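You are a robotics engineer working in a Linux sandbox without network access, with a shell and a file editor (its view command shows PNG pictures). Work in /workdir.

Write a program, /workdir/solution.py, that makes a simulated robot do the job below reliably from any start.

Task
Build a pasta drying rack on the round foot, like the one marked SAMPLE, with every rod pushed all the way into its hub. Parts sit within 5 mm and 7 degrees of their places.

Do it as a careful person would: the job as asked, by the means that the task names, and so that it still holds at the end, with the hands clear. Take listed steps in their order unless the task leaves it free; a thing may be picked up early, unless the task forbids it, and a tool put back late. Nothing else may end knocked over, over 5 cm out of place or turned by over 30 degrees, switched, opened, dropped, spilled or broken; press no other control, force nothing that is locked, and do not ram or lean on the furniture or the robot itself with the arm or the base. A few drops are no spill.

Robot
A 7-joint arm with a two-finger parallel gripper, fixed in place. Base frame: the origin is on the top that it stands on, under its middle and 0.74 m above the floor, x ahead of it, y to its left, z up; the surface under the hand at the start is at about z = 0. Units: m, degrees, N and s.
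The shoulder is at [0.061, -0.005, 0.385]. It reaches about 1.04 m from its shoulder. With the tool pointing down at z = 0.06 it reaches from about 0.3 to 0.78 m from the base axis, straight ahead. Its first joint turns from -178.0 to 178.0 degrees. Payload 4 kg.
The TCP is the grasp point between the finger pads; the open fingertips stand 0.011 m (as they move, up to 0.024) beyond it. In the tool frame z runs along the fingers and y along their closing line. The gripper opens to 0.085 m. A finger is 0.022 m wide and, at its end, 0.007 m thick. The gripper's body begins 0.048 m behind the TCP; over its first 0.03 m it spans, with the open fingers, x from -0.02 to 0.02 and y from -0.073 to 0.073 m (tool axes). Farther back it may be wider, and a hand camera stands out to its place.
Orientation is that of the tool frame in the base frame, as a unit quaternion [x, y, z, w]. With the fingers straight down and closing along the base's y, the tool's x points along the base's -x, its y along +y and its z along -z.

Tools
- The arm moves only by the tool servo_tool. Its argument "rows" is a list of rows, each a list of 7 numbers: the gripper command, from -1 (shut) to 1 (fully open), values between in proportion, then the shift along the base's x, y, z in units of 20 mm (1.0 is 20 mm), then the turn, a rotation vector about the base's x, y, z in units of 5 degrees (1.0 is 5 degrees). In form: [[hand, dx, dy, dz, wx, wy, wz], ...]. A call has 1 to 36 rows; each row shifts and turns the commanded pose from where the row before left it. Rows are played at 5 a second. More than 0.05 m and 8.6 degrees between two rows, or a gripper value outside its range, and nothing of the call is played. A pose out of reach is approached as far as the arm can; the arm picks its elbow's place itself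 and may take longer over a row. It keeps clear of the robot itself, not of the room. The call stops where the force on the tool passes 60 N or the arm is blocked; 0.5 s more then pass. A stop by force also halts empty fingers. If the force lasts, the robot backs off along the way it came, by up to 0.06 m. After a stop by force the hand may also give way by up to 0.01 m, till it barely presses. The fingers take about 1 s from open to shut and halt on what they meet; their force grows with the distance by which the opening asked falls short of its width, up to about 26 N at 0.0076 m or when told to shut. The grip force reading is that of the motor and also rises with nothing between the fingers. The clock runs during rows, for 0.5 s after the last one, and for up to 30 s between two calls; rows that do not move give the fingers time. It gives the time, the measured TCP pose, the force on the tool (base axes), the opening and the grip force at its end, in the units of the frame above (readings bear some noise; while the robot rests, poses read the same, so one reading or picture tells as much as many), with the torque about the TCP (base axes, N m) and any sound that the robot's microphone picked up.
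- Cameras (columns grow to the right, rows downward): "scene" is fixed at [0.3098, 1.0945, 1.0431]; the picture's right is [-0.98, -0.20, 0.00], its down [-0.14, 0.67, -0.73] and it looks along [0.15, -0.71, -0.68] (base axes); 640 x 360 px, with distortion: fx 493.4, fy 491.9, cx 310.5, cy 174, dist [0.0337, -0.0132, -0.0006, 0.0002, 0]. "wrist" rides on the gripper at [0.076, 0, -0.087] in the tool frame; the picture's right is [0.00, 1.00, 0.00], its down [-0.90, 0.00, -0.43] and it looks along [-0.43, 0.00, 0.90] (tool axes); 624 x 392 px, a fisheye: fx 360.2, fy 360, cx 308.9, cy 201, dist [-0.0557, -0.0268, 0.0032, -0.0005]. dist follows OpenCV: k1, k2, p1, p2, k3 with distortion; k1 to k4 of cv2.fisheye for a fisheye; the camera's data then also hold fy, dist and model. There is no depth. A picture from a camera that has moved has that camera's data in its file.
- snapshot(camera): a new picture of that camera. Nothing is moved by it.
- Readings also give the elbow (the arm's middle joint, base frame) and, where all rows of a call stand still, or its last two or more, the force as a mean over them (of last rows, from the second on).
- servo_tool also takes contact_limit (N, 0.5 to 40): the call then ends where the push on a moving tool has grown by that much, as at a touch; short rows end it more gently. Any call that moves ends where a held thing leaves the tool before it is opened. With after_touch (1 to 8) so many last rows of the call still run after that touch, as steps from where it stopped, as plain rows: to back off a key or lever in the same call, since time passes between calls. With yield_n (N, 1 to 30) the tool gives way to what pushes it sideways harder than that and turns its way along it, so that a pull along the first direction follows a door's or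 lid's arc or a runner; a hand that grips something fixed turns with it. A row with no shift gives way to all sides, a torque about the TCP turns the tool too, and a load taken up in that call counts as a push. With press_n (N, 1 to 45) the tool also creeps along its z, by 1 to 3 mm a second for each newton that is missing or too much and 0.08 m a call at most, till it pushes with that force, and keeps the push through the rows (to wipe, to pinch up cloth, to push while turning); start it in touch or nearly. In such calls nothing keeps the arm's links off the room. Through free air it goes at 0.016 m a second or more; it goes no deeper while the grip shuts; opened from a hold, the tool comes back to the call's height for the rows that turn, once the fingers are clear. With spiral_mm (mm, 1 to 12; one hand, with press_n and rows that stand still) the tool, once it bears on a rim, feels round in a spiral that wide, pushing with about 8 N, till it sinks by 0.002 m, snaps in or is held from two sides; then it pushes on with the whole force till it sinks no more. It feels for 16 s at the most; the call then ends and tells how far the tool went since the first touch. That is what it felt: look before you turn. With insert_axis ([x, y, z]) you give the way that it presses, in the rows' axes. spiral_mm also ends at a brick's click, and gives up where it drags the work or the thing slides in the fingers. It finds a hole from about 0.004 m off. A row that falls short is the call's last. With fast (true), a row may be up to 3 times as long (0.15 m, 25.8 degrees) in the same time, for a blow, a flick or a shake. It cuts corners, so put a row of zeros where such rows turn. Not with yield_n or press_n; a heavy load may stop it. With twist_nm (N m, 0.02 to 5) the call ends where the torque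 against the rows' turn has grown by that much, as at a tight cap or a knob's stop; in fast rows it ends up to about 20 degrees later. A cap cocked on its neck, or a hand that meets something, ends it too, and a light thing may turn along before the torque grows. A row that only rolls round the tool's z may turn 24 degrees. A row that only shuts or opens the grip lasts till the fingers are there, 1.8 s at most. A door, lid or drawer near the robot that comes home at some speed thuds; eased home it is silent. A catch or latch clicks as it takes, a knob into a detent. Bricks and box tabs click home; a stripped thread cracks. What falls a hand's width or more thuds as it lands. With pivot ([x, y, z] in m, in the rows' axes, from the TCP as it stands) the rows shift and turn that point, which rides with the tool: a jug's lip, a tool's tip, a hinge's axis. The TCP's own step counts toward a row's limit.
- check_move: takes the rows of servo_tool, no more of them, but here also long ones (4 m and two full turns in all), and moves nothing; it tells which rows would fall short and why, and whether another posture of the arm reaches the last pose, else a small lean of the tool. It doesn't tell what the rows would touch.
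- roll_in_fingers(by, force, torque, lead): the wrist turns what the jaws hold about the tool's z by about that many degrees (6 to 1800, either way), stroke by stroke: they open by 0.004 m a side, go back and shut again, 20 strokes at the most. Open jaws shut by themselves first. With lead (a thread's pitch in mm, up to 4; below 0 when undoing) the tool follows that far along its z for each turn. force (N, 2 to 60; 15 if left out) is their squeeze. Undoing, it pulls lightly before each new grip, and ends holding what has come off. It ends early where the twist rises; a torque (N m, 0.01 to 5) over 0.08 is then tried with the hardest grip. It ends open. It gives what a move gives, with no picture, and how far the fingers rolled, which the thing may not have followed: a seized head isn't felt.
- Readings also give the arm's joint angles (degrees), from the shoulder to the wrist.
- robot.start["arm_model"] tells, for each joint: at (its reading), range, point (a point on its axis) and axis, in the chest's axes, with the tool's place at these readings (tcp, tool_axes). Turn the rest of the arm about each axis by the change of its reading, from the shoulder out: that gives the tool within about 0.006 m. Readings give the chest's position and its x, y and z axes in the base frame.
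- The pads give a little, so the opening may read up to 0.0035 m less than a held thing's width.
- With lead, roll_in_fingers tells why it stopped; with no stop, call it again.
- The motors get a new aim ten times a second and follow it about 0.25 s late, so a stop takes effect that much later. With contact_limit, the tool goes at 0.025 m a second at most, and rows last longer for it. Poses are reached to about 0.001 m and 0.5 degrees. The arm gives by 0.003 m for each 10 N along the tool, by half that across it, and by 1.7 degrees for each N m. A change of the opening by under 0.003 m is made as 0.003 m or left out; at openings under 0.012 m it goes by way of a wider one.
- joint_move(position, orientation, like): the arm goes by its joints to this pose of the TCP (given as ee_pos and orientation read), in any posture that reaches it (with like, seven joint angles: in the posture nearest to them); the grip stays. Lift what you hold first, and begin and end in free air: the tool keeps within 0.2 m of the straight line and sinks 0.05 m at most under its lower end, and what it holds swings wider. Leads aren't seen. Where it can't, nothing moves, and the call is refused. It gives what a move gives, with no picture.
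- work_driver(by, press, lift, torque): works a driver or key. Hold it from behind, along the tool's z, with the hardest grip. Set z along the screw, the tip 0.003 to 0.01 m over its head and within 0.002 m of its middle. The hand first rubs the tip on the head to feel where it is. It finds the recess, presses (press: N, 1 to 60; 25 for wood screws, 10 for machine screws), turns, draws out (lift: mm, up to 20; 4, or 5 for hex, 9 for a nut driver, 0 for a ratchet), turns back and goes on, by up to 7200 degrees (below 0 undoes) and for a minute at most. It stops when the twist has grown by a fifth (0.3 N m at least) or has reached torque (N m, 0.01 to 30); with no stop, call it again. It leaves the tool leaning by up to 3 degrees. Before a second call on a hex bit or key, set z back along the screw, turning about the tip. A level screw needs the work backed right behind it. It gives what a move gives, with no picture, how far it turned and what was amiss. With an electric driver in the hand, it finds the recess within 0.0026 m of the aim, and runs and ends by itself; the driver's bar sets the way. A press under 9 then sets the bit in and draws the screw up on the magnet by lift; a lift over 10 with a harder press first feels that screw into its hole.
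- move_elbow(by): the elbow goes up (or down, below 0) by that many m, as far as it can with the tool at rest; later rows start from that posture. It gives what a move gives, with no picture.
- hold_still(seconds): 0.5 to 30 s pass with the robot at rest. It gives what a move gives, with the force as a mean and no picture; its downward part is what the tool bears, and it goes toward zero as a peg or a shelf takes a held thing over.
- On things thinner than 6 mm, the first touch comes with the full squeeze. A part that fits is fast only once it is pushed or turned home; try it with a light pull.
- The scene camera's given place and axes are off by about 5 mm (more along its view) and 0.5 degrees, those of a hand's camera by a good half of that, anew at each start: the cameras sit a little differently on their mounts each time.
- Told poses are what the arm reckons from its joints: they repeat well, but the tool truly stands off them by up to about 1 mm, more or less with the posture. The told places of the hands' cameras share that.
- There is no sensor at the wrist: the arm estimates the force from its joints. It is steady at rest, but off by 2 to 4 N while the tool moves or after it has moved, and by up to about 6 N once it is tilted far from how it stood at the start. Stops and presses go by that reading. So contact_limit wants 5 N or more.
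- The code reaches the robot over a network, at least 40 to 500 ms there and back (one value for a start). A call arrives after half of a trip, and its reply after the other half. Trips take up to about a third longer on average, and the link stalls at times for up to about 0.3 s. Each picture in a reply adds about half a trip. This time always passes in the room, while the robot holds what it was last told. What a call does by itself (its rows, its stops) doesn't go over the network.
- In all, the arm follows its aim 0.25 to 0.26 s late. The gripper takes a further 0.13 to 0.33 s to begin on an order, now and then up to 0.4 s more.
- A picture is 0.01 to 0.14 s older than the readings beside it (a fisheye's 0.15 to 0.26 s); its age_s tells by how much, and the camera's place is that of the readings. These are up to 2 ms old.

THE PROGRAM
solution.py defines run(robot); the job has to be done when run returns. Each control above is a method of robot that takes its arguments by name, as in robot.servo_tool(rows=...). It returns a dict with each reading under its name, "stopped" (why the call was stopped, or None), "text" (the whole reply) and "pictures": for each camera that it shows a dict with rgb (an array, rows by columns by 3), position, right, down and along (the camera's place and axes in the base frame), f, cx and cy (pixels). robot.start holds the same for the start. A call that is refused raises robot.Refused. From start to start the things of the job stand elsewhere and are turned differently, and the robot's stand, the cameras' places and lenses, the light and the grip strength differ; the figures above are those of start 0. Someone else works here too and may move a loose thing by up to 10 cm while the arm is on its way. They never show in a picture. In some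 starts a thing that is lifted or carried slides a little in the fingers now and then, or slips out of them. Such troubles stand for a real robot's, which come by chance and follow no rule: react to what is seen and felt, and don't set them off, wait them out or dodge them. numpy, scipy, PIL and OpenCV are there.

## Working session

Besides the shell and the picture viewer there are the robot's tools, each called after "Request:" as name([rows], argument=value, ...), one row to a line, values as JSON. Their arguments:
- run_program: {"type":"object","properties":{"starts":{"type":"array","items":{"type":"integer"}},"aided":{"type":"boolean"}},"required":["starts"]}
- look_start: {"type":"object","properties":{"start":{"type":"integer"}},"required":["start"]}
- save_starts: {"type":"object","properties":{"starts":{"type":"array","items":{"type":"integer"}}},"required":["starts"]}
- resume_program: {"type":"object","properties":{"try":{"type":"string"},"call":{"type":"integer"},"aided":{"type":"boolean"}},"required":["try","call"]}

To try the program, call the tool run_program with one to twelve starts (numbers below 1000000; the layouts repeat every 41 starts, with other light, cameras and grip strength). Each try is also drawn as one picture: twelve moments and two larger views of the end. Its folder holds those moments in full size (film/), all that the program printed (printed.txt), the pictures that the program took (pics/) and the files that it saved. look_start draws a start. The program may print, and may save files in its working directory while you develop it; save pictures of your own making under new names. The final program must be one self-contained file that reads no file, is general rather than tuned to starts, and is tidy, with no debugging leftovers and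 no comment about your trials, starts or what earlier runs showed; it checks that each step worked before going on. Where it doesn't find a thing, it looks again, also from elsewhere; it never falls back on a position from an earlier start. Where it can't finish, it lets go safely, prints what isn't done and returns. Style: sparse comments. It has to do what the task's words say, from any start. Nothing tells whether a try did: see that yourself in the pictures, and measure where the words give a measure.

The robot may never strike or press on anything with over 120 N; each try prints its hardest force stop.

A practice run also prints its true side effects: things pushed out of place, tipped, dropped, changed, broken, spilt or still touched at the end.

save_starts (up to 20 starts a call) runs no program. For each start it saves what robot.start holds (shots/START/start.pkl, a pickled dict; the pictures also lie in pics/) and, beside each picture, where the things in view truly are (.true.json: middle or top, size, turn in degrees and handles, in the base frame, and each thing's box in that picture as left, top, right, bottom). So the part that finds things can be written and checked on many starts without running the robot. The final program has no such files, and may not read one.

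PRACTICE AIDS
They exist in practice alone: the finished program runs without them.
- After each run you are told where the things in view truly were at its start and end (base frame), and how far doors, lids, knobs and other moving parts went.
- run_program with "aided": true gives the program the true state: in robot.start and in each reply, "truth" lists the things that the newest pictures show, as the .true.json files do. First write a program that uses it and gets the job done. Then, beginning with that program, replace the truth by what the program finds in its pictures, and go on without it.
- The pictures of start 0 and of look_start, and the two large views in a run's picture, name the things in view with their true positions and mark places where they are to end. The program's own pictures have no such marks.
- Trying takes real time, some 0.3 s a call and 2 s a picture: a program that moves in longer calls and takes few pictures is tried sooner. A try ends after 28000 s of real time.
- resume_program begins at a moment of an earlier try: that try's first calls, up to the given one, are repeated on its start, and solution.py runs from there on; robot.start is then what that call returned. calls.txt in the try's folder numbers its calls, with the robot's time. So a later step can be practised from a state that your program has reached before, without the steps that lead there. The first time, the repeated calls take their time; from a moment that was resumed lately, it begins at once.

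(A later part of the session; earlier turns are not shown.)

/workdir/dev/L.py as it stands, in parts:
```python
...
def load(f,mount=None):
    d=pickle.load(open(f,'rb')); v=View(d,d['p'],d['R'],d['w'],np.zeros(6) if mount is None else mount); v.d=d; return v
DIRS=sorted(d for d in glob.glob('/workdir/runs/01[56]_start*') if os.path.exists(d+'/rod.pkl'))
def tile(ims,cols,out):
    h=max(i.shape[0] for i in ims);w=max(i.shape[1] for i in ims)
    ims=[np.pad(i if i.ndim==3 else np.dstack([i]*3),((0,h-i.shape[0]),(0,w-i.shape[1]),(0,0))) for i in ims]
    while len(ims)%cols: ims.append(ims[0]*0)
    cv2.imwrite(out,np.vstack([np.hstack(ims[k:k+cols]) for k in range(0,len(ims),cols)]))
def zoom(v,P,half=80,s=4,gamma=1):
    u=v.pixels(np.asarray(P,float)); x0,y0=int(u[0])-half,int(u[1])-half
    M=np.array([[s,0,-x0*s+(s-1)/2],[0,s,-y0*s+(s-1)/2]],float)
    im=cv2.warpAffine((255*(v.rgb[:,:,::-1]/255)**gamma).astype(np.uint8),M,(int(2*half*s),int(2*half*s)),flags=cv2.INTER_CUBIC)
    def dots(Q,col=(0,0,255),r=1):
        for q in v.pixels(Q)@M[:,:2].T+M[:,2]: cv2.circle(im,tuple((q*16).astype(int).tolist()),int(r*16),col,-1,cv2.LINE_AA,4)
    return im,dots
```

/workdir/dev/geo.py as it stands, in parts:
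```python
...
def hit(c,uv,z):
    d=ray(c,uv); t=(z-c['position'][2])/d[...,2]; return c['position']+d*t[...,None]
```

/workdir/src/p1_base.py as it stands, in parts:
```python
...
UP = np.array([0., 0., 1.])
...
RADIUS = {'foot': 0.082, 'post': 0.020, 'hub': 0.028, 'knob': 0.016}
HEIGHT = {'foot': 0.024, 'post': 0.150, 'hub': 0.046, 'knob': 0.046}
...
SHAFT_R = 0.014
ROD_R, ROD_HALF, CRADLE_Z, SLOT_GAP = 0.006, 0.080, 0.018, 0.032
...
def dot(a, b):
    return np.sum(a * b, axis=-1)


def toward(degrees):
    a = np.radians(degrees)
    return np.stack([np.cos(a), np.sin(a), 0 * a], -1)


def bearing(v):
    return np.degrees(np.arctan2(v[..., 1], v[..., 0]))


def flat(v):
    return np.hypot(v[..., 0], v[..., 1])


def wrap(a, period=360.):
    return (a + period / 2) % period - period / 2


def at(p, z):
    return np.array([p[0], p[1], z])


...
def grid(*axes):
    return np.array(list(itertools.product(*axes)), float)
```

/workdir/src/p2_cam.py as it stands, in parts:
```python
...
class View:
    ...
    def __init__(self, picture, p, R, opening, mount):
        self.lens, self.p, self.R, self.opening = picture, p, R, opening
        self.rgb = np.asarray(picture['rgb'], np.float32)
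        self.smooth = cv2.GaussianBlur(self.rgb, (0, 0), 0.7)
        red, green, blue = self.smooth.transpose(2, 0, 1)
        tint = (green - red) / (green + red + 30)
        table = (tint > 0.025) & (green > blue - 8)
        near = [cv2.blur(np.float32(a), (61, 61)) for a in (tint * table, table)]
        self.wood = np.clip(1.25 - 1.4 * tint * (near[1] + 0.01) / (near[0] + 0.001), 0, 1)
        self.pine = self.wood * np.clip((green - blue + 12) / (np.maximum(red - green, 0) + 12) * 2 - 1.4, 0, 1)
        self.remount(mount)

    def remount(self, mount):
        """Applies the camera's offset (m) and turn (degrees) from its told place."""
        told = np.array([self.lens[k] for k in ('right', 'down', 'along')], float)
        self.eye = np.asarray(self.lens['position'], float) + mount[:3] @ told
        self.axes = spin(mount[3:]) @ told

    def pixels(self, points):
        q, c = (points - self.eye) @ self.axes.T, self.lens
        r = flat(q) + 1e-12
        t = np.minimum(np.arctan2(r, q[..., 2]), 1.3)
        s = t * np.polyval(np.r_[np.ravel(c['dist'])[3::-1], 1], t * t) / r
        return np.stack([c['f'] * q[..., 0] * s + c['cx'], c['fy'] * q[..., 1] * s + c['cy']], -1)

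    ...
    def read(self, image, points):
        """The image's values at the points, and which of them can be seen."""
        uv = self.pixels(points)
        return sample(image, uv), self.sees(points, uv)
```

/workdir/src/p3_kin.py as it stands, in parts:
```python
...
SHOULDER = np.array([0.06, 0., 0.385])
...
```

View /workdir/pics/a.png

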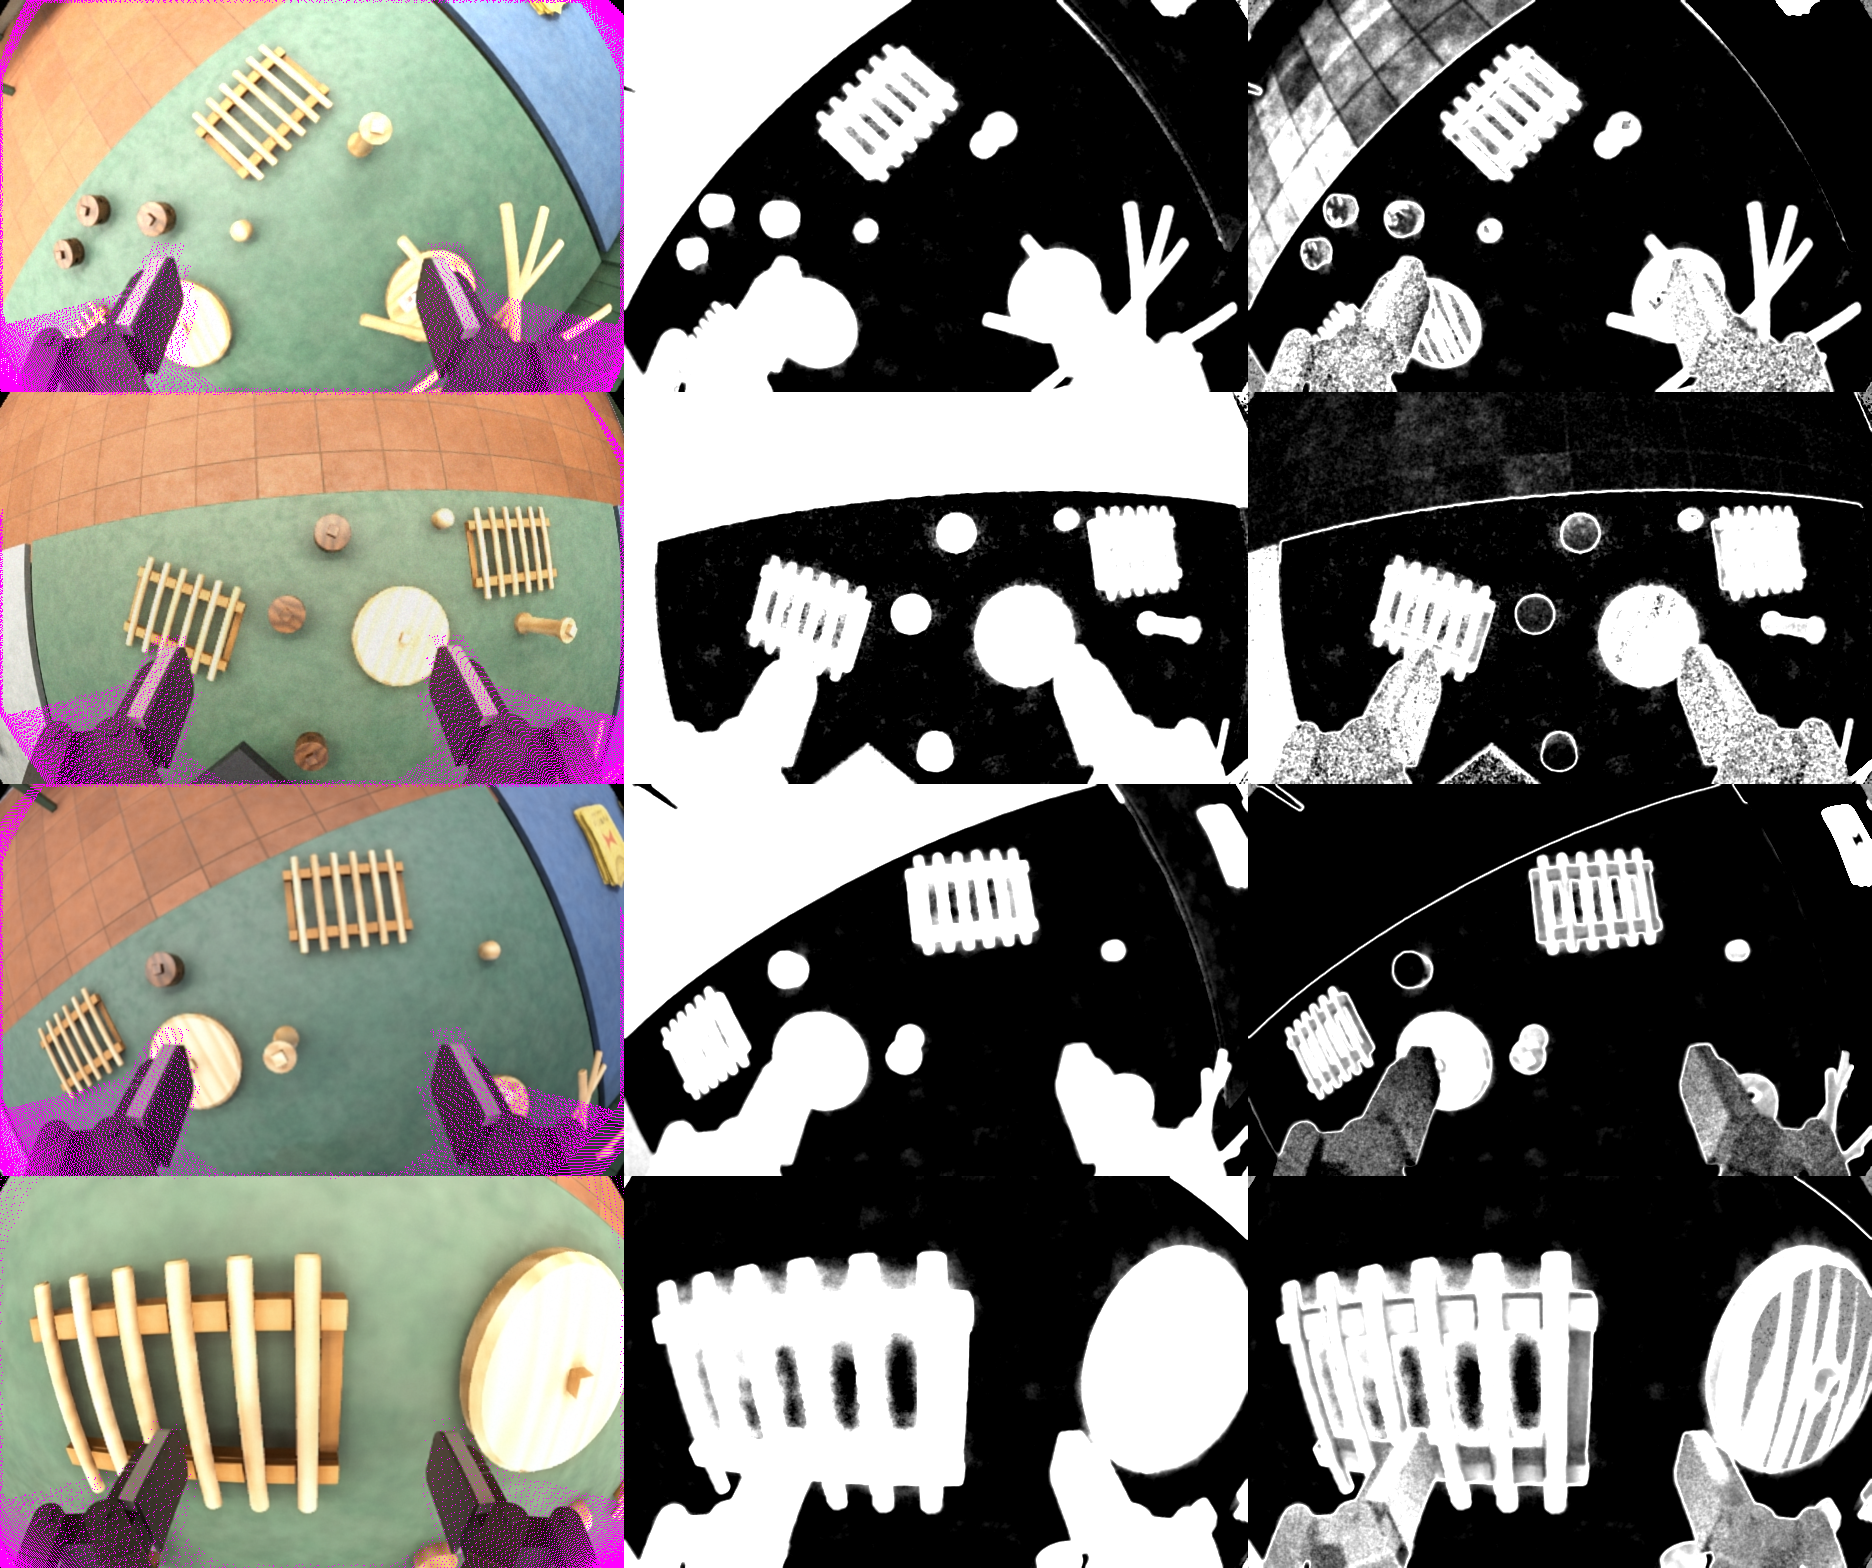

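```bash
cd /workdir; python - <<'E'
s=open('src/p2_cam.py').read()
a=s.index("        self.pine ="); b=s.index("        self.remount(mount)")
s=s[:a]+"        self.inland = cv2.distanceTransform(np.uint8(self.wood > 0.5), cv2.DIST_L2, 3)\n"+s[b:]
open('src/p2_cam.py','w').write(s)
E
cat > src/p2b_find.py <<'E'


# ---------------------------------------------------------------- finding things

def silhouette(kind):
    """Points (angle from the camera's side, radius, height) on the outline of a standing part."""
    if kind == 'sample':
        column = [(a, 0.028, z) for a in (-90, 90) for z in (0.18, 0.22, 0.26, 0.3)]
        shaft = [(a, SHAFT_R, z) for a in (-90, 90) for z in (0.1, 0.13, 0.15)]
        return np.r_[silhouette('foot'), column, shaft]
    r, h = RADIUS[kind], HEIGHT[kind]
    top = {'knob': 0.036, 'foot': 0.021}.get(kind, h)
    ring = [(a, r, 0. if abs(a) < 90 else top) for a in range(-165, 180, 30)]
    if kind == 'post':
        return np.array(ring + [(a, SHAFT_R, z) for a in (-90, 90) for z in (0.04, 0.06, 0.08, 0.1, 0.12)])
    return np.array(ring + [(a, r, top / 2) for a in (-90, 90)])


def likeness(kind, views, spots):
    """How well wood inside and table outside the outline fit a part standing at each spot."""
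    angle, r, z = silhouette(kind).T
    total, weight = np.zeros(len(spots)), np.full(len(spots), 0.15)
    for view in views:
        to_eye = view.eye - spots
        out = toward(bearing(to_eye)[:, None] + angle)
        blur = 0.002 + 0.008 * np.linalg.norm(to_eye, axis=1)[:, None, None]
        rim = spots[:, None] + out * r[:, None] + z[:, None] * UP
        core = spots[:, None] + np.linspace(0.01, z.max(), 6)[:, None] * UP
        inner, inner_seen = view.read(view.wood, np.hstack([rim - out * blur * 0.7, core]))
        outer, outer_seen = view.read(view.wood, rim + out * blur)
        inside = (inner * inner_seen).sum(1) / np.maximum(inner_seen.sum(1), 1)
        outside = (outer * outer_seen).sum(1) / np.maximum(outer_seen.sum(1), 1)
        share = (inner_seen.mean(1) * outer_seen.mean(1)) ** 1.5 * (to_eye[:, 2] / np.linalg.norm(to_eye, axis=1))
        total += share * inside ** 3 * (1 - outside)
        weight += share
    return total / weight


def table_spots(step):
    spots = grid(np.arange(-0.5, 1.0, step), np.arange(-0.9, 0.9, step), [0])
    return spots[(flat(spots - SHOULDER) < 0.95) & (flat(spots - SHOULDER) > 0.1)]


def find_standing(kind, views, count=1, taken=(), around=None):
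    """The best places (score, spot) for a kind of part, away from the taken (spot, radius)."""
    size = RADIUS.get(kind, 0.082)
    step = 0.004 if size < 0.05 else 0.006
    spots = table_spots(step)
    if around is not None:
        spots = spots[flat(spots - around[0]) < around[1]]
    for spot, radius in taken:
        spots = spots[flat(spots - spot) > radius + size - 0.008]
    votes = np.zeros(len(spots))
    for view in views:
        inland, seen = view.read(view.inland, spots + 0.02 * UP)
        inland = inland * np.linalg.norm(spots - view.eye, axis=1) / view.lens['f'] / size
        votes += seen * np.where((inland > 0.3) & (inland < 2.2), 1, -0.9)
    spots, found = spots[votes > 0], []
    scores = likeness(kind, views, spots) if len(spots) else []
    while len(found) < count and len(spots):
        close = spots[np.argmax(scores)] + grid(*[np.linspace(-step, step, 9)] * 2, [0])
        fine = likeness(kind, views, close)
        found.append((fine.max(), close[fine > fine.max() - 0.01].mean(0)))
        keep = flat(spots - found[-1][1]) > 2 * size - 0.008
        spots, scores = spots[keep], scores[keep]
    return found


def plan_view(views, z, origin, shape, step):
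    """The brightness of the plane at height z as seen from above, and where it was seen."""
    points = np.dstack([*(np.mgrid[:shape[0], :shape[1]] * step + np.reshape(origin[:2], (2, 1, 1))), np.full(shape, z)])
    total, weight = np.zeros(shape), np.full(shape, 1e-9)
    for view in views:
        red, seen = view.read(view.smooth[..., 0] * (0.5 + 0.5 * view.wood), points)
        w = seen * ((view.eye[2] - z) / dot(points - view.eye, points - view.eye)) ** 3
        total += w * red
        weight += w
    return np.float32(total / weight), weight > 1e-6


def best_matches(picture, pattern, size, step, count, apart):
    """Best places (score, row and column, angle) of a pattern(along, across) turned any way."""
    half = int(size / step)
    u = np.moveaxis(np.mgrid[-half:half + 1, -half:half + 1] * step, 0, -1)
    angles, scores = np.arange(0, 180, 3), []
    for a in angles:
        wanted, mask = pattern(u @ toward(a)[:2], u @ toward(a + 90)[:2])
        mask = np.float32(mask / mask.sum())
        wanted = np.float32(wanted - (wanted * mask).sum()) * mask
        match, mean, square = (cv2.filter2D(p, -1, k) for p, k in ((picture, wanted), (picture, mask), (picture ** 2, mask)))
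        scores.append(match / np.sqrt((square - mean ** 2 + 200) * (wanted ** 2).sum() / mask.max()))
    turn, scores, found = np.argmax(scores, 0), np.max(scores, 0), []
    for _ in range(count):
        i = np.unravel_index(scores.argmax(), scores.shape)
        found.append((scores[i], np.array(i), angles[turn[i]]))
        cv2.circle(scores, (int(i[1]), int(i[0])), int(apart / step), -1., -1)
    return found


def cradle_pattern(along, across):
    rods = (np.abs(wrap(across - SLOT_GAP / 2, SLOT_GAP)) < 0.0065) & (np.abs(across) < 0.09) & (np.abs(along) < ROD_HALF)
    rails = (np.abs(np.abs(along) - 0.05) < 0.008) & (np.abs(across) < 0.1)
    return np.maximum(rods, 0.6 * rails), (np.abs(along) < 0.095) & (np.abs(across) < 0.125)


def find_cradles(views):
    """The two best places (score, middle, direction of the rods) of full cradles."""
    origin, step = np.array([-0.35, -0.85, CRADLE_Z]), 0.003
    picture, _ = plan_view(views, CRADLE_Z, origin, (450, 570), step)
    found = best_matches(picture, cradle_pattern, 0.16, step, 2, 0.16)
    return [(score, origin + np.r_[i, 0] * step, angle) for score, i, angle in found]
E
cat > dev/t1.py <<'E'
exec(open('dev/L.py').read())
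for d in DIRS:
    V=[load(f'{d}/sv{i}.pkl') for i in range(5)]; T=V[0].d['truth']; t0=time.time()
    def err(name,p):
        c=[t for t in T if name in t['name']]
        return int(1e3*min(flat(np.array(t['centre'])-p) for t in c)) if c else tuple(p[:2].round(2).tolist())
    s=d[9:].split('_')[-1]+' '
    r=find_standing('sample',V,2); s+='S '+' '.join('%.2f'%a for a,b in r)+str(err('zz',r[0][1])); taken=[(r[0][1],0.1)]
    r=find_cradles(V); s+=' C '+' '.join('%.2f/%d'%(a,err('rod',b+toward(c+90)*0.016)) for a,b,c in r); taken+=[(b,0.085) for a,b,c in r]
    for k,n in (('foot',1),('hub',3),('post',1),('knob',1)):
        r=find_standing(k,V,n+1,taken); taken+=[(b,RADIUS[k]) for a,b in r[:n]]
        s+=f' {k} '+' '.join('%.2f/%s'%(a,err(k,b)) for a,b in r[:n])+' (%.2f)'%(r[n][0] if len(r)>n else 0)
    print(s,'%.1fs'%(time.time()-t0))
E
python dev/t1.py
```

```text
start0 S 0.41 0.35(0.5, -0.27) C 0.84/3 0.81/3 foot 0.69/3 (0.28) hub 0.92/2 0.91/3 0.89/2 (0.32) post 0.50/7 (0.31) knob 0.68/(0.98, -0.07) (0.52) 5.4s
start39 S 0.42 0.38(0.23, 0.17) C 0.82/0 0.81/2 foot 0.51/524 (0.27) hub 0.88/0 0.86/2 0.87/0 (0.35) post 0.58/3 (0.48) knob 0.87/(0.54, 0.22) (0.56) 6.0s
start10 S 0.39 0.32(0.41, 0.04) C 0.83/4 0.79/2 foot 0.53/554 (0.32) hub 0.93/2 0.90/2 0.90/2 (0.51) post 0.66/5 (0.31) knob 0.92/(0.35, -0.5) (0.59) 4.6s
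start14 S 0.35 0.29(0.18, -0.47) C 0.80/4 0.78/3 foot 0.71/3 (0.28) hub 0.92/2 0.91/4 0.86/4 (0.37) post 0.75/3 (0.43) knob 0.67/(0.66, -0.34) (0.61) 5.5s
start2 S 0.21 0.16(0.12, -0.32) C 0.81/4 0.81/3 foot 0.27/531 (0.29) hub 0.85/2 0.79/5 0.44/248 (0.37) post 0.45/374 (0.36) knob 0.60/(-0.02, -0.17) (0.52) 5.3s
start30 S 0.26 0.20(0.34, -0.37) C 0.80/7 0.80/5 foot 0.46/2 (0.28) hub 0.92/5 0.92/4 0.86/3 (0.40) post 0.60/5 (0.39) knob 0.81/(0.5, -0.02) (0.56) 5.6s
start34 S 0.31 0.26(0.23, 0.25) C 0.80/4 0.80/3 foot 0.41/429 (0.29) hub 0.93/3 0.93/4 0.91/3 (0.37) post 0.74/1 (0.36) knob 0.91/(0.41, 0.17) (0.56) 5.5s
start37 S 0.38 0.33(0.47, -0.31) C 0.81/1 0.79/3 foot 0.62/2 (0.29) hub 0.91/2 0.87/2 0.82/2 (0.33) post 0.69/2 (0.36) knob 0.86/(0.6, 0.25) (0.64) 5.5s
start38 S 0.25 0.28(0.49, -0.13) C 0.82/7 0.82/7 foot 0.36/425 (0.26) hub 0.91/5 0.87/7 0.84/7 (0.34) post 0.81/6 (0.35) knob 0.80/(0.45, -0.42) (0.65) 5.1s
start6 S 0.24 0.19(0.46, -0.14) C 0.82/4 0.81/4 foot 0.37/10 (0.29) hub 0.87/2 0.86/3 0.75/3 (0.38) post 0.69/4 (0.44) knob 0.80/(0.44, 0.15) (0.50) 4.6s
start9 S 0.33 0.26(0.48, -0.12) C 0.83/3 0.82/2 foot 0.60/4 (0.27) hub 0.90/1 0.85/2 0.86/3 (0.40) post 0.66/4 (0.34) knob 0.88/(0.36, 0.47) (0.54) 4.8s
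```

```bash
cd /workdir; cat > dev/t2.py <<'E'
exec(open('dev/L.py').read())
ims=[]
for d,i in (('016_start6',3),('016_start30',2),('016_start2',1),('016_start38',1),('016_start2',0),('016_start38',0)):
    v=load(f'runs/{d}/sv{i}.pkl'); T=v.d['truth']; f=at([t for t in T if 'foot' in t['name']][0]['centre'],0)
    angle,r,z=silhouette('foot').T; out=toward(bearing(v.eye-f)+angle); rim=f+out*r[:,None]+z[:,None]*UP
    im=(v.rgb[:,:,::-1]*(0.5+0.5*v.wood[...,None])).astype(np.uint8).copy()
    b=0.002+0.008*np.linalg.norm(v.eye-f)
    for P,c in ((rim-out*b*.7,(255,0,0)),(rim+out*b,(0,0,255))):
        for u in v.pixels(P): cv2.circle(im,tuple(u.round().astype(int).tolist()),1,c,-1)
        print(v.read(v.wood,P)[0].round(1))
    ims.append(im)
tile(ims,3,'pics/a.png')
E
python dev/t2.py
```

```text
[1. 1. 1. 1. 1. 1. 1. 1. 1. 1. 1. 1. 1. 1.]
[0.5 0.7 0.8 1.  1.  1.  1.  0.6 0.7 0.8 1.  0.4 1.  0.7]
[1. 1. 1. 1. 1. 1. 1. 1. 1. 1. 1. 1. 1. 1.]
[0.7 0.4 0.3 0.7 0.2 0.1 0.3 0.7 1.  1.  0.9 1.  0.3 1. ]
[1. 1. 1. 1. 1. 1. 1. 1. 1. 1. 1. 1. 1. 1.]
[1. 1. 1. 1. 1. 1. 1. 1. 1. 1. 1. 1. 1. 1.]
[1. 1. 1. 1. 1. 1. 1. 1. 1. 1. 1. 1. 1. 1.]
[0.6 0.2 0.1 0.  0.  0.1 0.3 0.4 1.  1.  1.  1.  0.1 1. ]
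[1. 1. 1. 1. 1. 1. 1. 1. 1. 1. 1. 1. 1. 1.]
[0.6 0.5 1.  1.  1.  1.  1.  1.  1.  0.6 0.5 0.1 1.  0.7]
[1. 1. 1. 1. 1. 1. 1. 1. 1. 1. 1. 1. 1. 1.]
[0.4 1.  1.  1.  1.  1.  0.1 0.3 1.  1.  1.  0.7 1.  1. ]
```

View /workdir/pics/a.png

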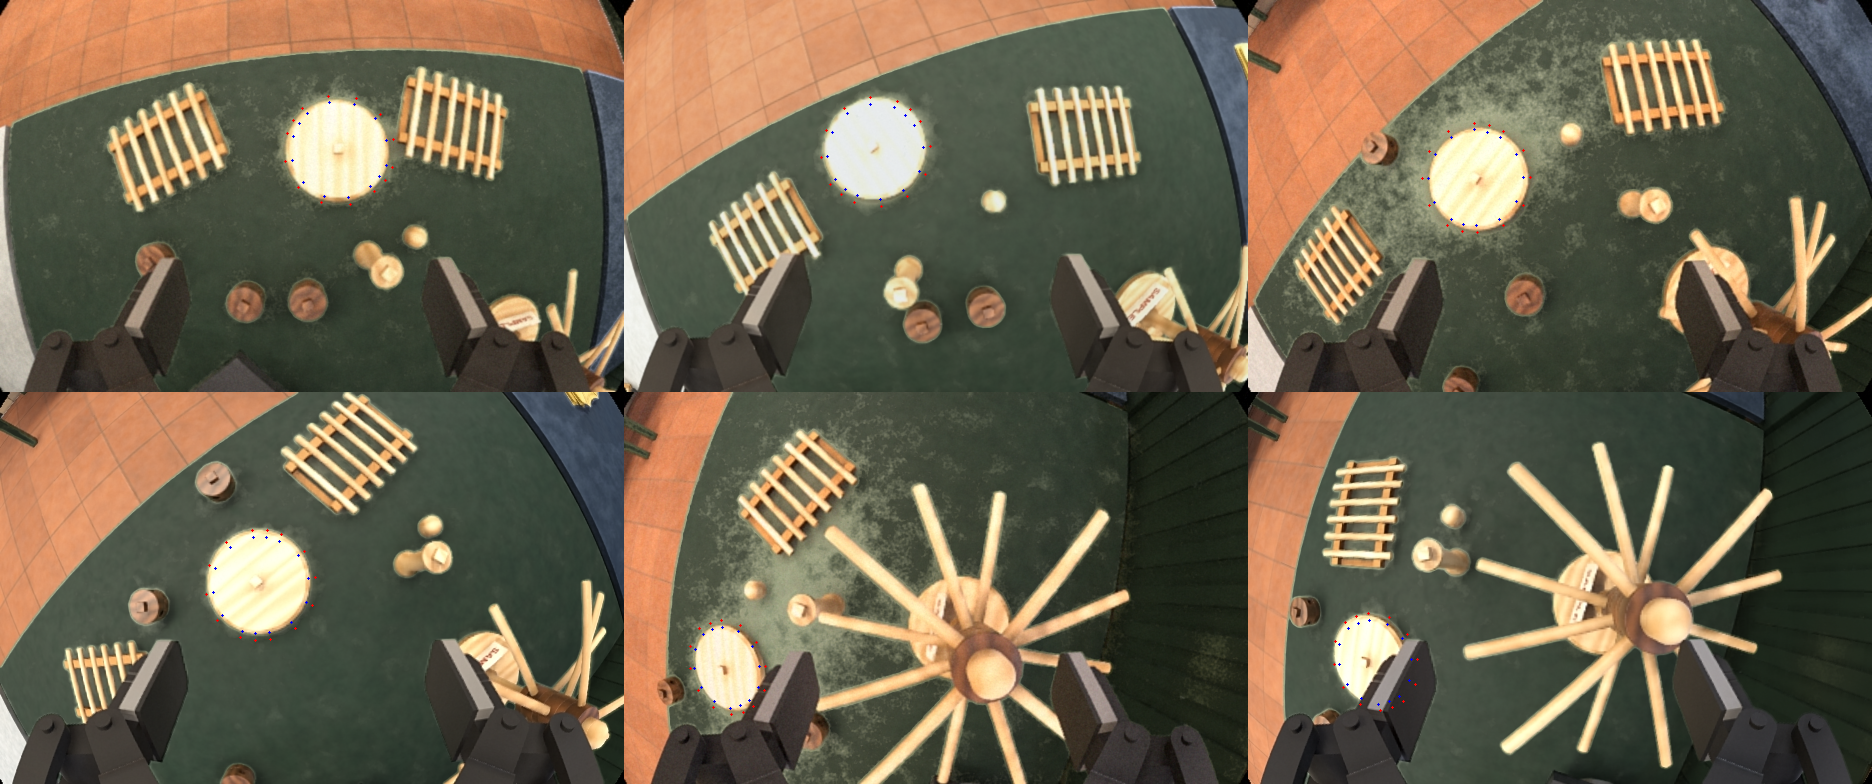

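```bash
cd /workdir; cat > dev/t3.py <<'E'
exec(open('dev/L.py').read())
import matplotlib; matplotlib.use('Agg')
E
python - <<'E'
exec(open('dev/L.py').read())
ims=[]
for f in ['016_start2/sv1','016_start34/sv3','016_start37/ft0','016_start10/sv2','016_start6/sv3','016_start30/ft3']:
    v=load(f'runs/{f}.pkl'); l=np.log(v.smooth+15); L=l[...,0]-l[...,1]; G=2*l[...,1]-l[...,0]-l[...,2]
    H=np.histogram2d(G.ravel(),L.ravel(),bins=(100,100),range=((-.4,.6),(-.5,.5)))[0]
    im=cv2.resize(cv2.applyColorMap(np.uint8(np.clip(np.log1p(H)*28,0,255)),cv2.COLORMAP_JET),(300,300),interpolation=0)
    for k in range(0,300,30): im[k,::3]=255; im[::3,k]=255
    im[120]=255; im[:,150]=255
    ims.append(im)
tile(ims,6,'pics/a.png')
for n in range(40):
    rgb=np.float32(pickle.load(open(f'shots/{n}/start.pkl','rb'))['pictures']['wrist']['rgb']); l=np.log(cv2.GaussianBlur(rgb,(0,0),1)+15)
    L=l[...,0]-l[...,1]; G=2*l[...,1]-l[...,0]-l[...,2]; m=(G>0.1)&(L<0.0)&(rgb[...,1]>60)
    print(n,'%.2f'%m.mean(),np.percentile(L[m],[5,50,95]).round(2),np.percentile(G[m],[50]).round(2),end=' | ' if n%3<2 else '\n')
E
```

```text
0 0.53 [-0.21 -0.13 -0.04] [0.3] | 1 0.51 [-0.17 -0.11 -0.04] [0.26] | 2 0.53 [-0.13 -0.08 -0.03] [0.28]
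3 0.49 [-0.27 -0.19 -0.03] [0.31] | 4 0.53 [-0.23 -0.15 -0.08] [0.34] | 5 0.40 [-0.18 -0.12 -0.09] [0.3]
6 0.47 [-0.17 -0.12 -0.05] [0.32] | 7 0.61 [-0.18 -0.13 -0.05] [0.33] | 8 0.63 [-0.24 -0.17 -0.09] [0.31]
9 0.48 [-0.21 -0.12 -0.04] [0.28] | 10 0.58 [-0.22 -0.17 -0.11] [0.25] | 11 0.70 [-0.23 -0.12 -0.09] [0.31]
12 0.37 [-0.24 -0.15 -0.04] [0.31] | 13 0.36 [-0.2  -0.11 -0.04] [0.32] | 14 0.58 [-0.18 -0.13 -0.05] [0.3]
15 0.58 [-0.2  -0.12 -0.07] [0.31] | 16 0.53 [-0.19 -0.14 -0.06] [0.34] | 17 0.55 [-0.13 -0.09 -0.05] [0.31]
18 0.47 [-0.22 -0.14 -0.05] [0.33] | 19 0.35 [-0.23 -0.15 -0.05] [0.32] | 20 0.41 [-0.21 -0.12 -0.05] [0.3]
21 0.42 [-0.2  -0.13 -0.08] [0.29] | 22 0.45 [-0.24 -0.17 -0.09] [0.35] | 23 0.53 [-0.18 -0.12 -0.06] [0.31]
24 0.43 [-0.19 -0.12 -0.06] [0.38] | 25 0.46 [-0.22 -0.14 -0.04] [0.31] | 26 0.45 [-0.17 -0.11 -0.02] [0.28]
27 0.53 [-0.19 -0.14 -0.05] [0.34] | 28 0.41 [-0.22 -0.15 -0.06] [0.36] | 29 0.59 [-0.22 -0.15 -0.08] [0.31]
30 0.49 [-0.16 -0.12 -0.05] [0.29] | 31 0.41 [-0.18 -0.12 -0.04] [0.32] | 32 0.50 [-0.19 -0.11 -0.04] [0.31]
33 0.56 [-0.17 -0.11 -0.07] [0.28] | 34 0.43 [-0.24 -0.16 -0.05] [0.31] | 35 0.56 [-0.21 -0.14 -0.06] [0.34]
36 0.37 [-0.22 -0.12 -0.05] [0.29] | 37 0.35 [-0.21 -0.13 -0.07] [0.31] | 38 0.47 [-0.17 -0.12 -0.06] [0.28]
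39 0.48 [-0.22 -0.14 -0.04] [0.34] | 
```

View /workdir/pics/a.png

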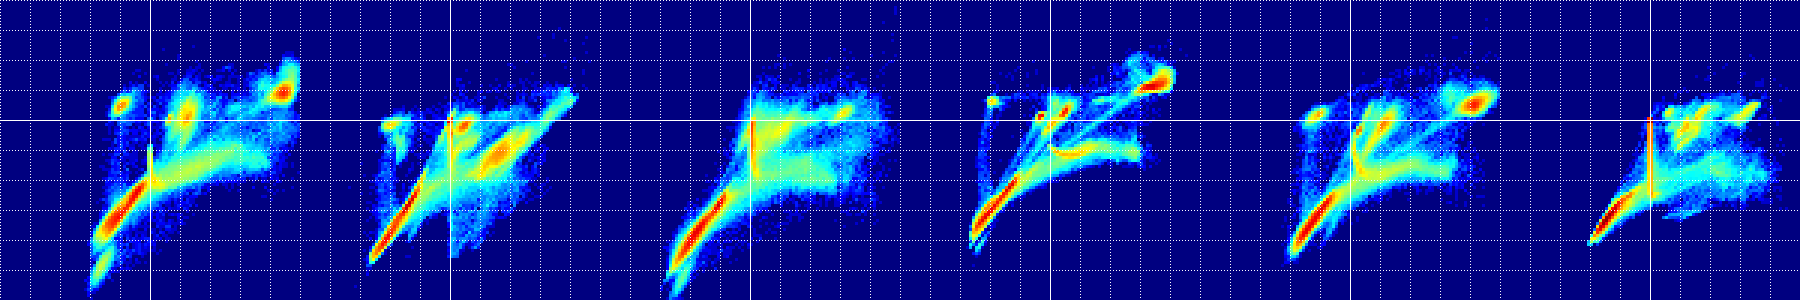

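```bash
cd /workdir; python - <<'E'
s=open('src/p2_cam.py').read()
a=s.index("        red, green, blue ="); b=s.index("        self.inland")
s=s[:a]+'''        red, green, blue = np.log(self.smooth + 15).transpose(2, 0, 1)
        table = (2 * green - red - blue > 0.15) & (red < green + 0.02) & (self.smooth[..., 1] > 50)
        tint = red - green - (np.median((red - green)[table]) if table.mean() > 0.03 else -0.13)
        self.wood = np.clip(np.maximum((tint - 0.09) / 0.07, (self.smooth[..., 0] - 232) / 16), 0, 1)
'''+s[b:]
open('src/p2_cam.py','w').write(s)
s=open('src/p2b_find.py').read()
a=s.index("        inner, inner_seen ="); b=s.index("        weight += share")
s=s[:a]+'''        share, means = to_eye[:, 2] / np.linalg.norm(to_eye, axis=1), []
        for points in (core, rim - out * blur * 0.7, rim + out * blur):
            wood, seen = view.read(view.wood, points)
            means.append((wood * seen).sum(1) / np.maximum(seen.sum(1), 1))
            share = share * seen.mean(1)
        total += share * (means[0] * means[1]) ** 2 * (1 - means[2])
'''+s[b:]
s=s.replace("np.full(len(spots), 0.15)","np.full(len(spots), 0.1)")
open('src/p2b_find.py','w').write(s)
E
python dev/t1.py
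```

```text
start0 S 0.47 0.38(0.5, -0.27) C 0.84/3 0.82/3 foot 0.86/4 (0.24) hub 0.95/2 0.94/3 0.95/1 (0.31) post 0.54/6 (0.35) knob 0.69/(0.99, -0.08) (0.59) 6.1s
start39 S 0.45 0.42(0.48, -0.29) C 0.83/0 0.81/2 foot 0.92/0 (0.29) hub 0.96/1 0.92/1 0.91/1 (0.33) post 0.64/3 (0.50) knob 0.87/(0.54, 0.22) (0.65) 6.1s
start10 S 0.50 0.39(0.41, 0.04) C 0.83/4 0.79/2 foot 0.62/555 (0.40) hub 0.95/2 0.95/3 0.95/1 (0.49) post 0.71/4 (0.34) knob 0.96/(0.35, -0.5) (0.52) 4.8s
start14 S 0.45 0.25(0.17, -0.47) C 0.81/4 0.80/3 foot 0.93/3 (0.37) hub 0.97/2 0.96/4 0.94/5 (0.32) post 0.82/2 (0.43) knob 0.68/(0.66, -0.34) (0.62) 5.3s
start2 S 0.34 0.26(0.18, -0.36) C 0.83/4 0.82/5 foot 0.86/4 (0.36) hub 0.96/3 0.95/4 0.64/6 (0.40) post 0.77/3 (0.49) knob 0.93/(0.52, -0.26) (0.70) 5.8s
start30 S 0.38 0.14(0.34, -0.37) C 0.80/6 0.77/5 foot 0.55/1 (0.36) hub 0.95/4 0.95/5 0.94/2 (0.33) post 0.71/6 (0.34) knob 0.52/(0.13, -0.45) (0.55) 5.5s
start34 S 0.29 0.28(0.36, -0.16) C 0.82/4 0.81/3 foot 0.93/4 (0.36) hub 0.97/3 0.96/3 0.96/3 (0.30) post 0.81/2 (0.36) knob 0.95/(0.41, 0.17) (0.60) 5.5s
start37 S 0.48 0.40(0.47, -0.31) C 0.82/1 0.80/3 foot 0.90/1 (0.36) hub 0.96/3 0.95/1 0.91/2 (0.31) post 0.75/3 (0.41) knob 0.78/(0.6, 0.25) (0.61) 6.0s
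start38 S 0.37 0.27(0.16, -0.41) C 0.83/7 0.83/7 foot 0.86/6 (0.39) hub 0.95/5 0.96/7 0.91/7 (0.30) post 0.89/6 (0.35) knob 0.83/(0.45, -0.42) (0.64) 5.5s
start6 S 0.37 0.25(0.46, -0.15) C 0.83/4 0.82/4 foot 0.83/3 (0.34) hub 0.96/2 0.95/2 0.91/3 (0.39) post 0.87/4 (0.46) knob 0.95/(0.44, 0.15) (0.50) 5.6s
start9 S 0.42 0.34(0.48, -0.12) C 0.84/3 0.83/2 foot 0.90/3 (0.33) hub 0.96/2 0.96/3 0.91/2 (0.39) post 0.85/5 (0.38) knob 0.90/(0.36, 0.47) (0.47) 5.4s
```

```bash
cd /workdir; python - <<'E'
exec(open('dev/L.py').read())
ims=[]
for f in ['016_start30/sv1','016_start30/sv2','016_start30/sv3','015_start0/sv1','015_start0/sv2','016_start14/sv1']:
    v=load(f'runs/{f}.pkl'); ims.append((v.rgb[:,:,::-1]*(0.4+0.6*v.wood[...,None])).astype(np.uint8))
tile(ims,3,'pics/a.png')
E
```

```text
(no output)
```

View /workdir/pics/a.png

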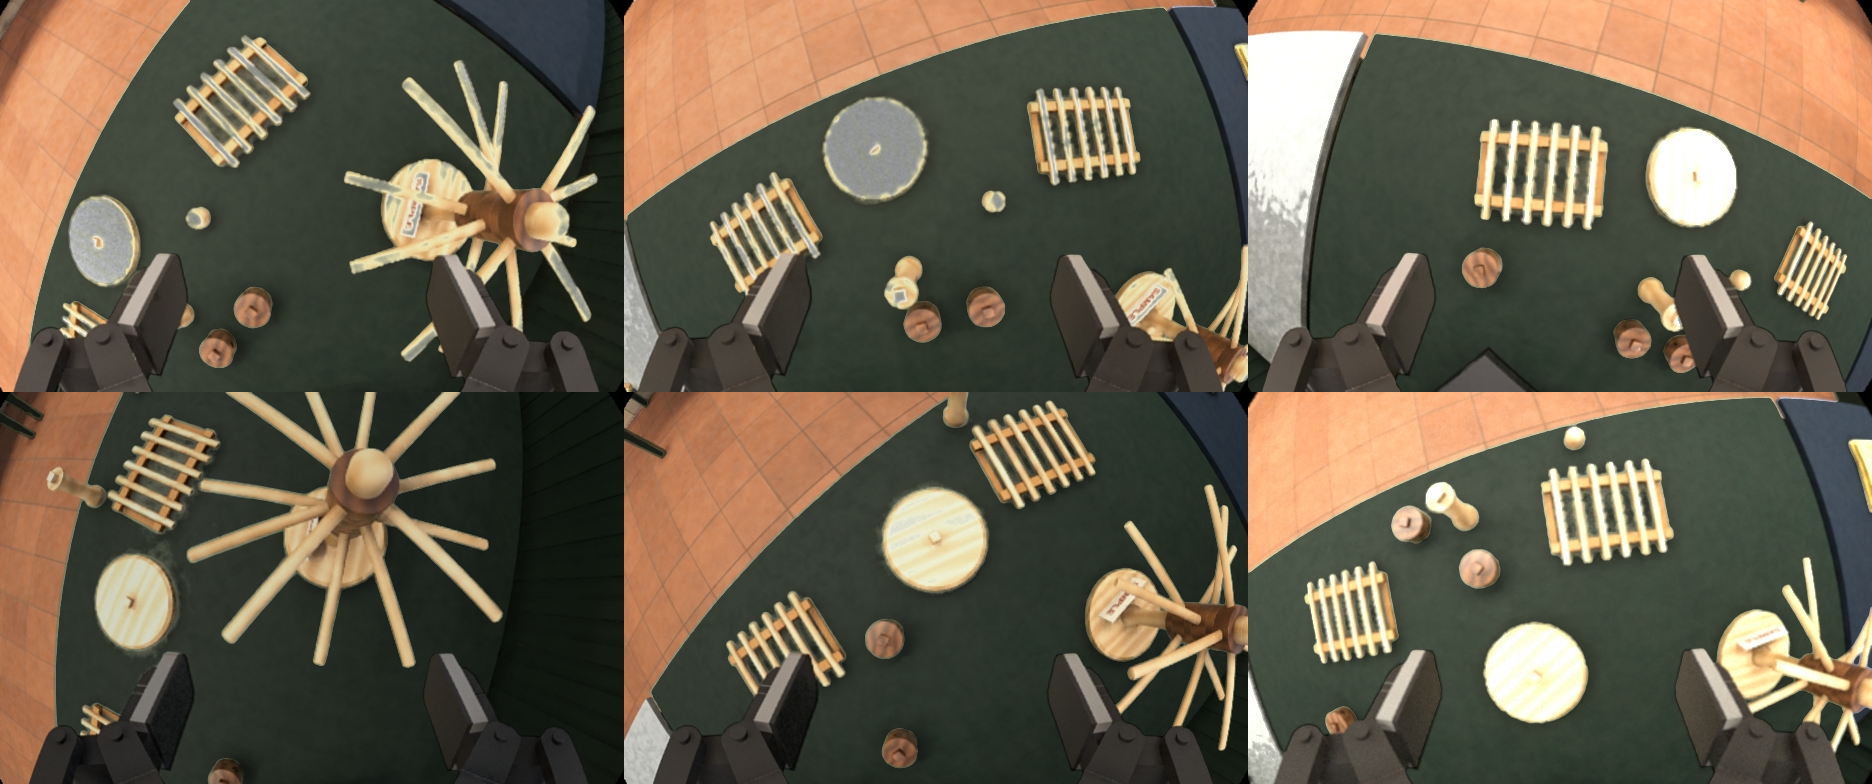

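```bash
cd /workdir; python - <<'E'
s=open('src/p2_cam.py').read()
s=s.replace('''        self.wood = np.clip(np.maximum((tint - 0.09) / 0.07, (self.smooth[..., 0] - 232) / 16), 0, 1)
''','''        glare = (self.smooth[..., 0] - max(np.percentile(self.smooth[..., 0], 99.8), 215) + 24) / 14
        self.wood = np.clip(np.maximum((tint - 0.09) / 0.07, glare), 0, 1)
''')
open('src/p2_cam.py','w').write(s)
s=open('src/p2b_find.py').read()
a=s.index("    total, weight = np.zeros(len(spots))"); b=s.index("def table_spots")
s=s[:a]+'''    total, weight, solid = np.zeros(len(spots)), np.full(len(spots), 0.1), np.ones(len(spots))
    for view in views:
        to_eye = view.eye - spots
        distance = np.linalg.norm(to_eye, axis=1)
        out = toward(bearing(to_eye)[:, None] + angle)
        blur = out * (0.002 + 0.008 * distance[:, None, None])
        rim = spots[:, None] + out * r[:, None] + z[:, None] * UP
        core = spots[:, None] + np.linspace(0.01, z.max(), 8)[:, None] * UP
        wood, seen = view.read(view.wood, core)
        solid = np.minimum(solid, 1 - ((1 - wood) * seen).mean(1))
        share, means = to_eye[:, 2] / distance * seen.mean(1), []
        for points in (rim - 0.7 * blur, rim + blur):
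            wood, seen = view.read(view.wood, points)
            means.append((wood * seen).sum(1) / np.maximum(seen.sum(1), 1))
            share = share * seen.mean(1)
        total += share * means[0] ** 3 * (1 - means[1])
        weight += share
    return total / weight * solid ** 3


'''+s[b:]
s=s.replace("< 0.95) &","< 1.02) &").replace("np.arange(-0.5, 1.0, step), np.arange(-0.9, 0.9, step)","np.arange(-0.5, 1.1, step), np.arange(-0.9, 1.0, step)")
open('src/p2b_find.py','w').write(s)
E
python dev/t1.py; python - <<'E'
import sys; sys.path.insert(0,'/workdir/dev')
from geo import *
c=pickle.load(open('/workdir/shots/0/start.pkl','rb'))['pictures']['scene']; print(hit(c,[178,137],0.022))
E
```

```text
start0 S 0.47 0.22(0.5, -0.27) C 0.84/3 0.82/3 foot 0.86/4 (0.26) hub 0.95/2 0.94/3 0.95/1 (0.27) post 0.54/5 (0.32) knob 0.68/(0.99, -0.08) (0.58) 7.2s
start39 S 0.45 0.34(0.48, -0.29) C 0.83/0 0.81/2 foot 0.92/0 (0.22) hub 0.96/1 0.92/1 0.91/1 (0.29) post 0.64/2 (0.36) knob 0.84/(0.54, 0.22) (0.65) 6.9s
start10 S 0.46 0.37(0.41, 0.04) C 0.83/4 0.79/2 foot 0.62/555 (0.40) hub 0.95/2 0.95/3 0.95/1 (0.45) post 0.71/5 (0.30) knob 0.96/(0.35, -0.5) (0.44) 4.9s
start14 S 0.44 0.16(0.17, -0.47) C 0.81/4 0.80/3 foot 0.93/2 (0.34) hub 0.97/3 0.96/4 0.94/5 (0.29) post 0.82/2 (0.31) knob 0.68/(0.66, -0.34) (0.62) 5.9s
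start2 S 0.34 0.15(0.18, -0.36) C 0.83/4 0.82/3 foot 0.85/4 (0.31) hub 0.95/3 0.95/4 0.64/6 (0.32) post 0.77/3 (0.43) knob 0.92/(0.52, -0.26) (0.69) 7.2s
start30 S 0.38 0.12(0.34, -0.37) C 0.81/6 0.80/5 foot 0.76/3 (0.33) hub 0.95/4 0.95/5 0.94/2 (0.32) post 0.78/4 (0.20) knob 0.69/(0.5, -0.02) (0.46) 6.1s
start34 S 0.29 0.16(0.36, -0.16) C 0.82/4 0.81/3 foot 0.93/4 (0.31) hub 0.97/3 0.96/3 0.96/2 (0.29) post 0.81/2 (0.31) knob 0.95/(0.41, 0.17) (0.57) 6.3s
start37 S 0.48 0.29(0.47, -0.31) C 0.82/1 0.80/3 foot 0.93/1 (0.22) hub 0.96/3 0.95/1 0.91/2 (0.25) post 0.75/3 (0.37) knob 0.81/(0.6, 0.25) (0.60) 5.6s
start38 S 0.37 0.14(0.16, -0.41) C 0.83/7 0.83/7 foot 0.85/6 (0.35) hub 0.95/5 0.96/7 0.90/6 (0.26) post 0.89/6 (0.31) knob 0.80/(0.45, -0.42) (0.61) 5.5s
start6 S 0.38 0.17(0.46, -0.15) C 0.83/4 0.82/4 foot 0.82/3 (0.34) hub 0.96/2 0.95/2 0.91/3 (0.29) post 0.87/4 (0.40) knob 0.95/(0.44, 0.15) (0.52) 5.5s
start9 S 0.41 0.17(0.48, -0.12) C 0.84/3 0.83/2 foot 0.90/3 (0.33) hub 0.96/2 0.96/3 0.91/2 (0.35) post 0.85/5 (0.28) knob 0.90/(0.36, 0.47) (0.46) 5.2s
[ 0.9896 -0.0592  0.022 ]
```

```bash
cd /workdir; ls runs/007_start3 runs/004_start3 runs/008_start3 runs/009_start3| tr '\n' ' '; python - <<'E'
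exec(open('dev/L.py').read())
ims=[]
v=load('runs/016_start10/ft3.pkl'); f=at(v.d['truth'][0]['centre'],0.02); ims.append(zoom(v,f+[0.06,0,0],75,4)[0])
v=load('runs/016_start10/hub.pkl'); ims.append(zoom(v,v.p+v.R[:,2]*0.09,75,4,0.7)[0])
v=load('runs/016_start10/ft0.pkl'); ims.append(zoom(v,at(v.d['truth'][1]['centre'],0.1),75,4)[0])
v=load('runs/016_start34/ft2.pkl'); ims.append(zoom(v,[0.178,0.185,0.03],75,4)[0])
v=load('runs/016_start30/ft3.pkl'); ims.append(zoom(v,at(v.d['truth'][0]['centre'],0.03),75,4)[0])
v=load('runs/012_start3/k4.pkl'); ims.append(zoom(v,[0.648,-0.102,0.02],75,4)[0])
tile(ims,3,'pics/a.png')
E
```

```text
runs/004_start3: calls.txt film film.png foot.pkl hub_25.pkl hub_50.pkl hub_50b.pkl hub_top.pkl pics printed.txt solution.py  runs/007_start3: calls.txt film film.png hub_a.pkl hub_b.pkl hub_c.pkl hub_d.pkl hub_e.pkl hub_f.pkl pics post_a.pkl post_b.pkl post_c.pkl post_d.pkl post_e.pkl post_f.pkl printed.txt solution.py  runs/008_start3: calls.txt film film.png h1.pkl h2.pkl h3.pkl h4.pkl pics printed.txt sam1.pkl sam2.pkl sam3.pkl sam4.pkl sam5.pkl solution.py  runs/009_start3: calls.txt film film.png i_07.pkl i_09.pkl i_11.pkl i_13.pkl i_15.pkl i_17.pkl i_19.pkl i_21.pkl i_23.pkl i_25.pkl i_27.pkl i_29.pkl pics printed.txt r_a.pkl r_b.pkl r_c.pkl r_d.pkl r_e.pkl r_f.pkl r_g.pkl solution.py 
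```

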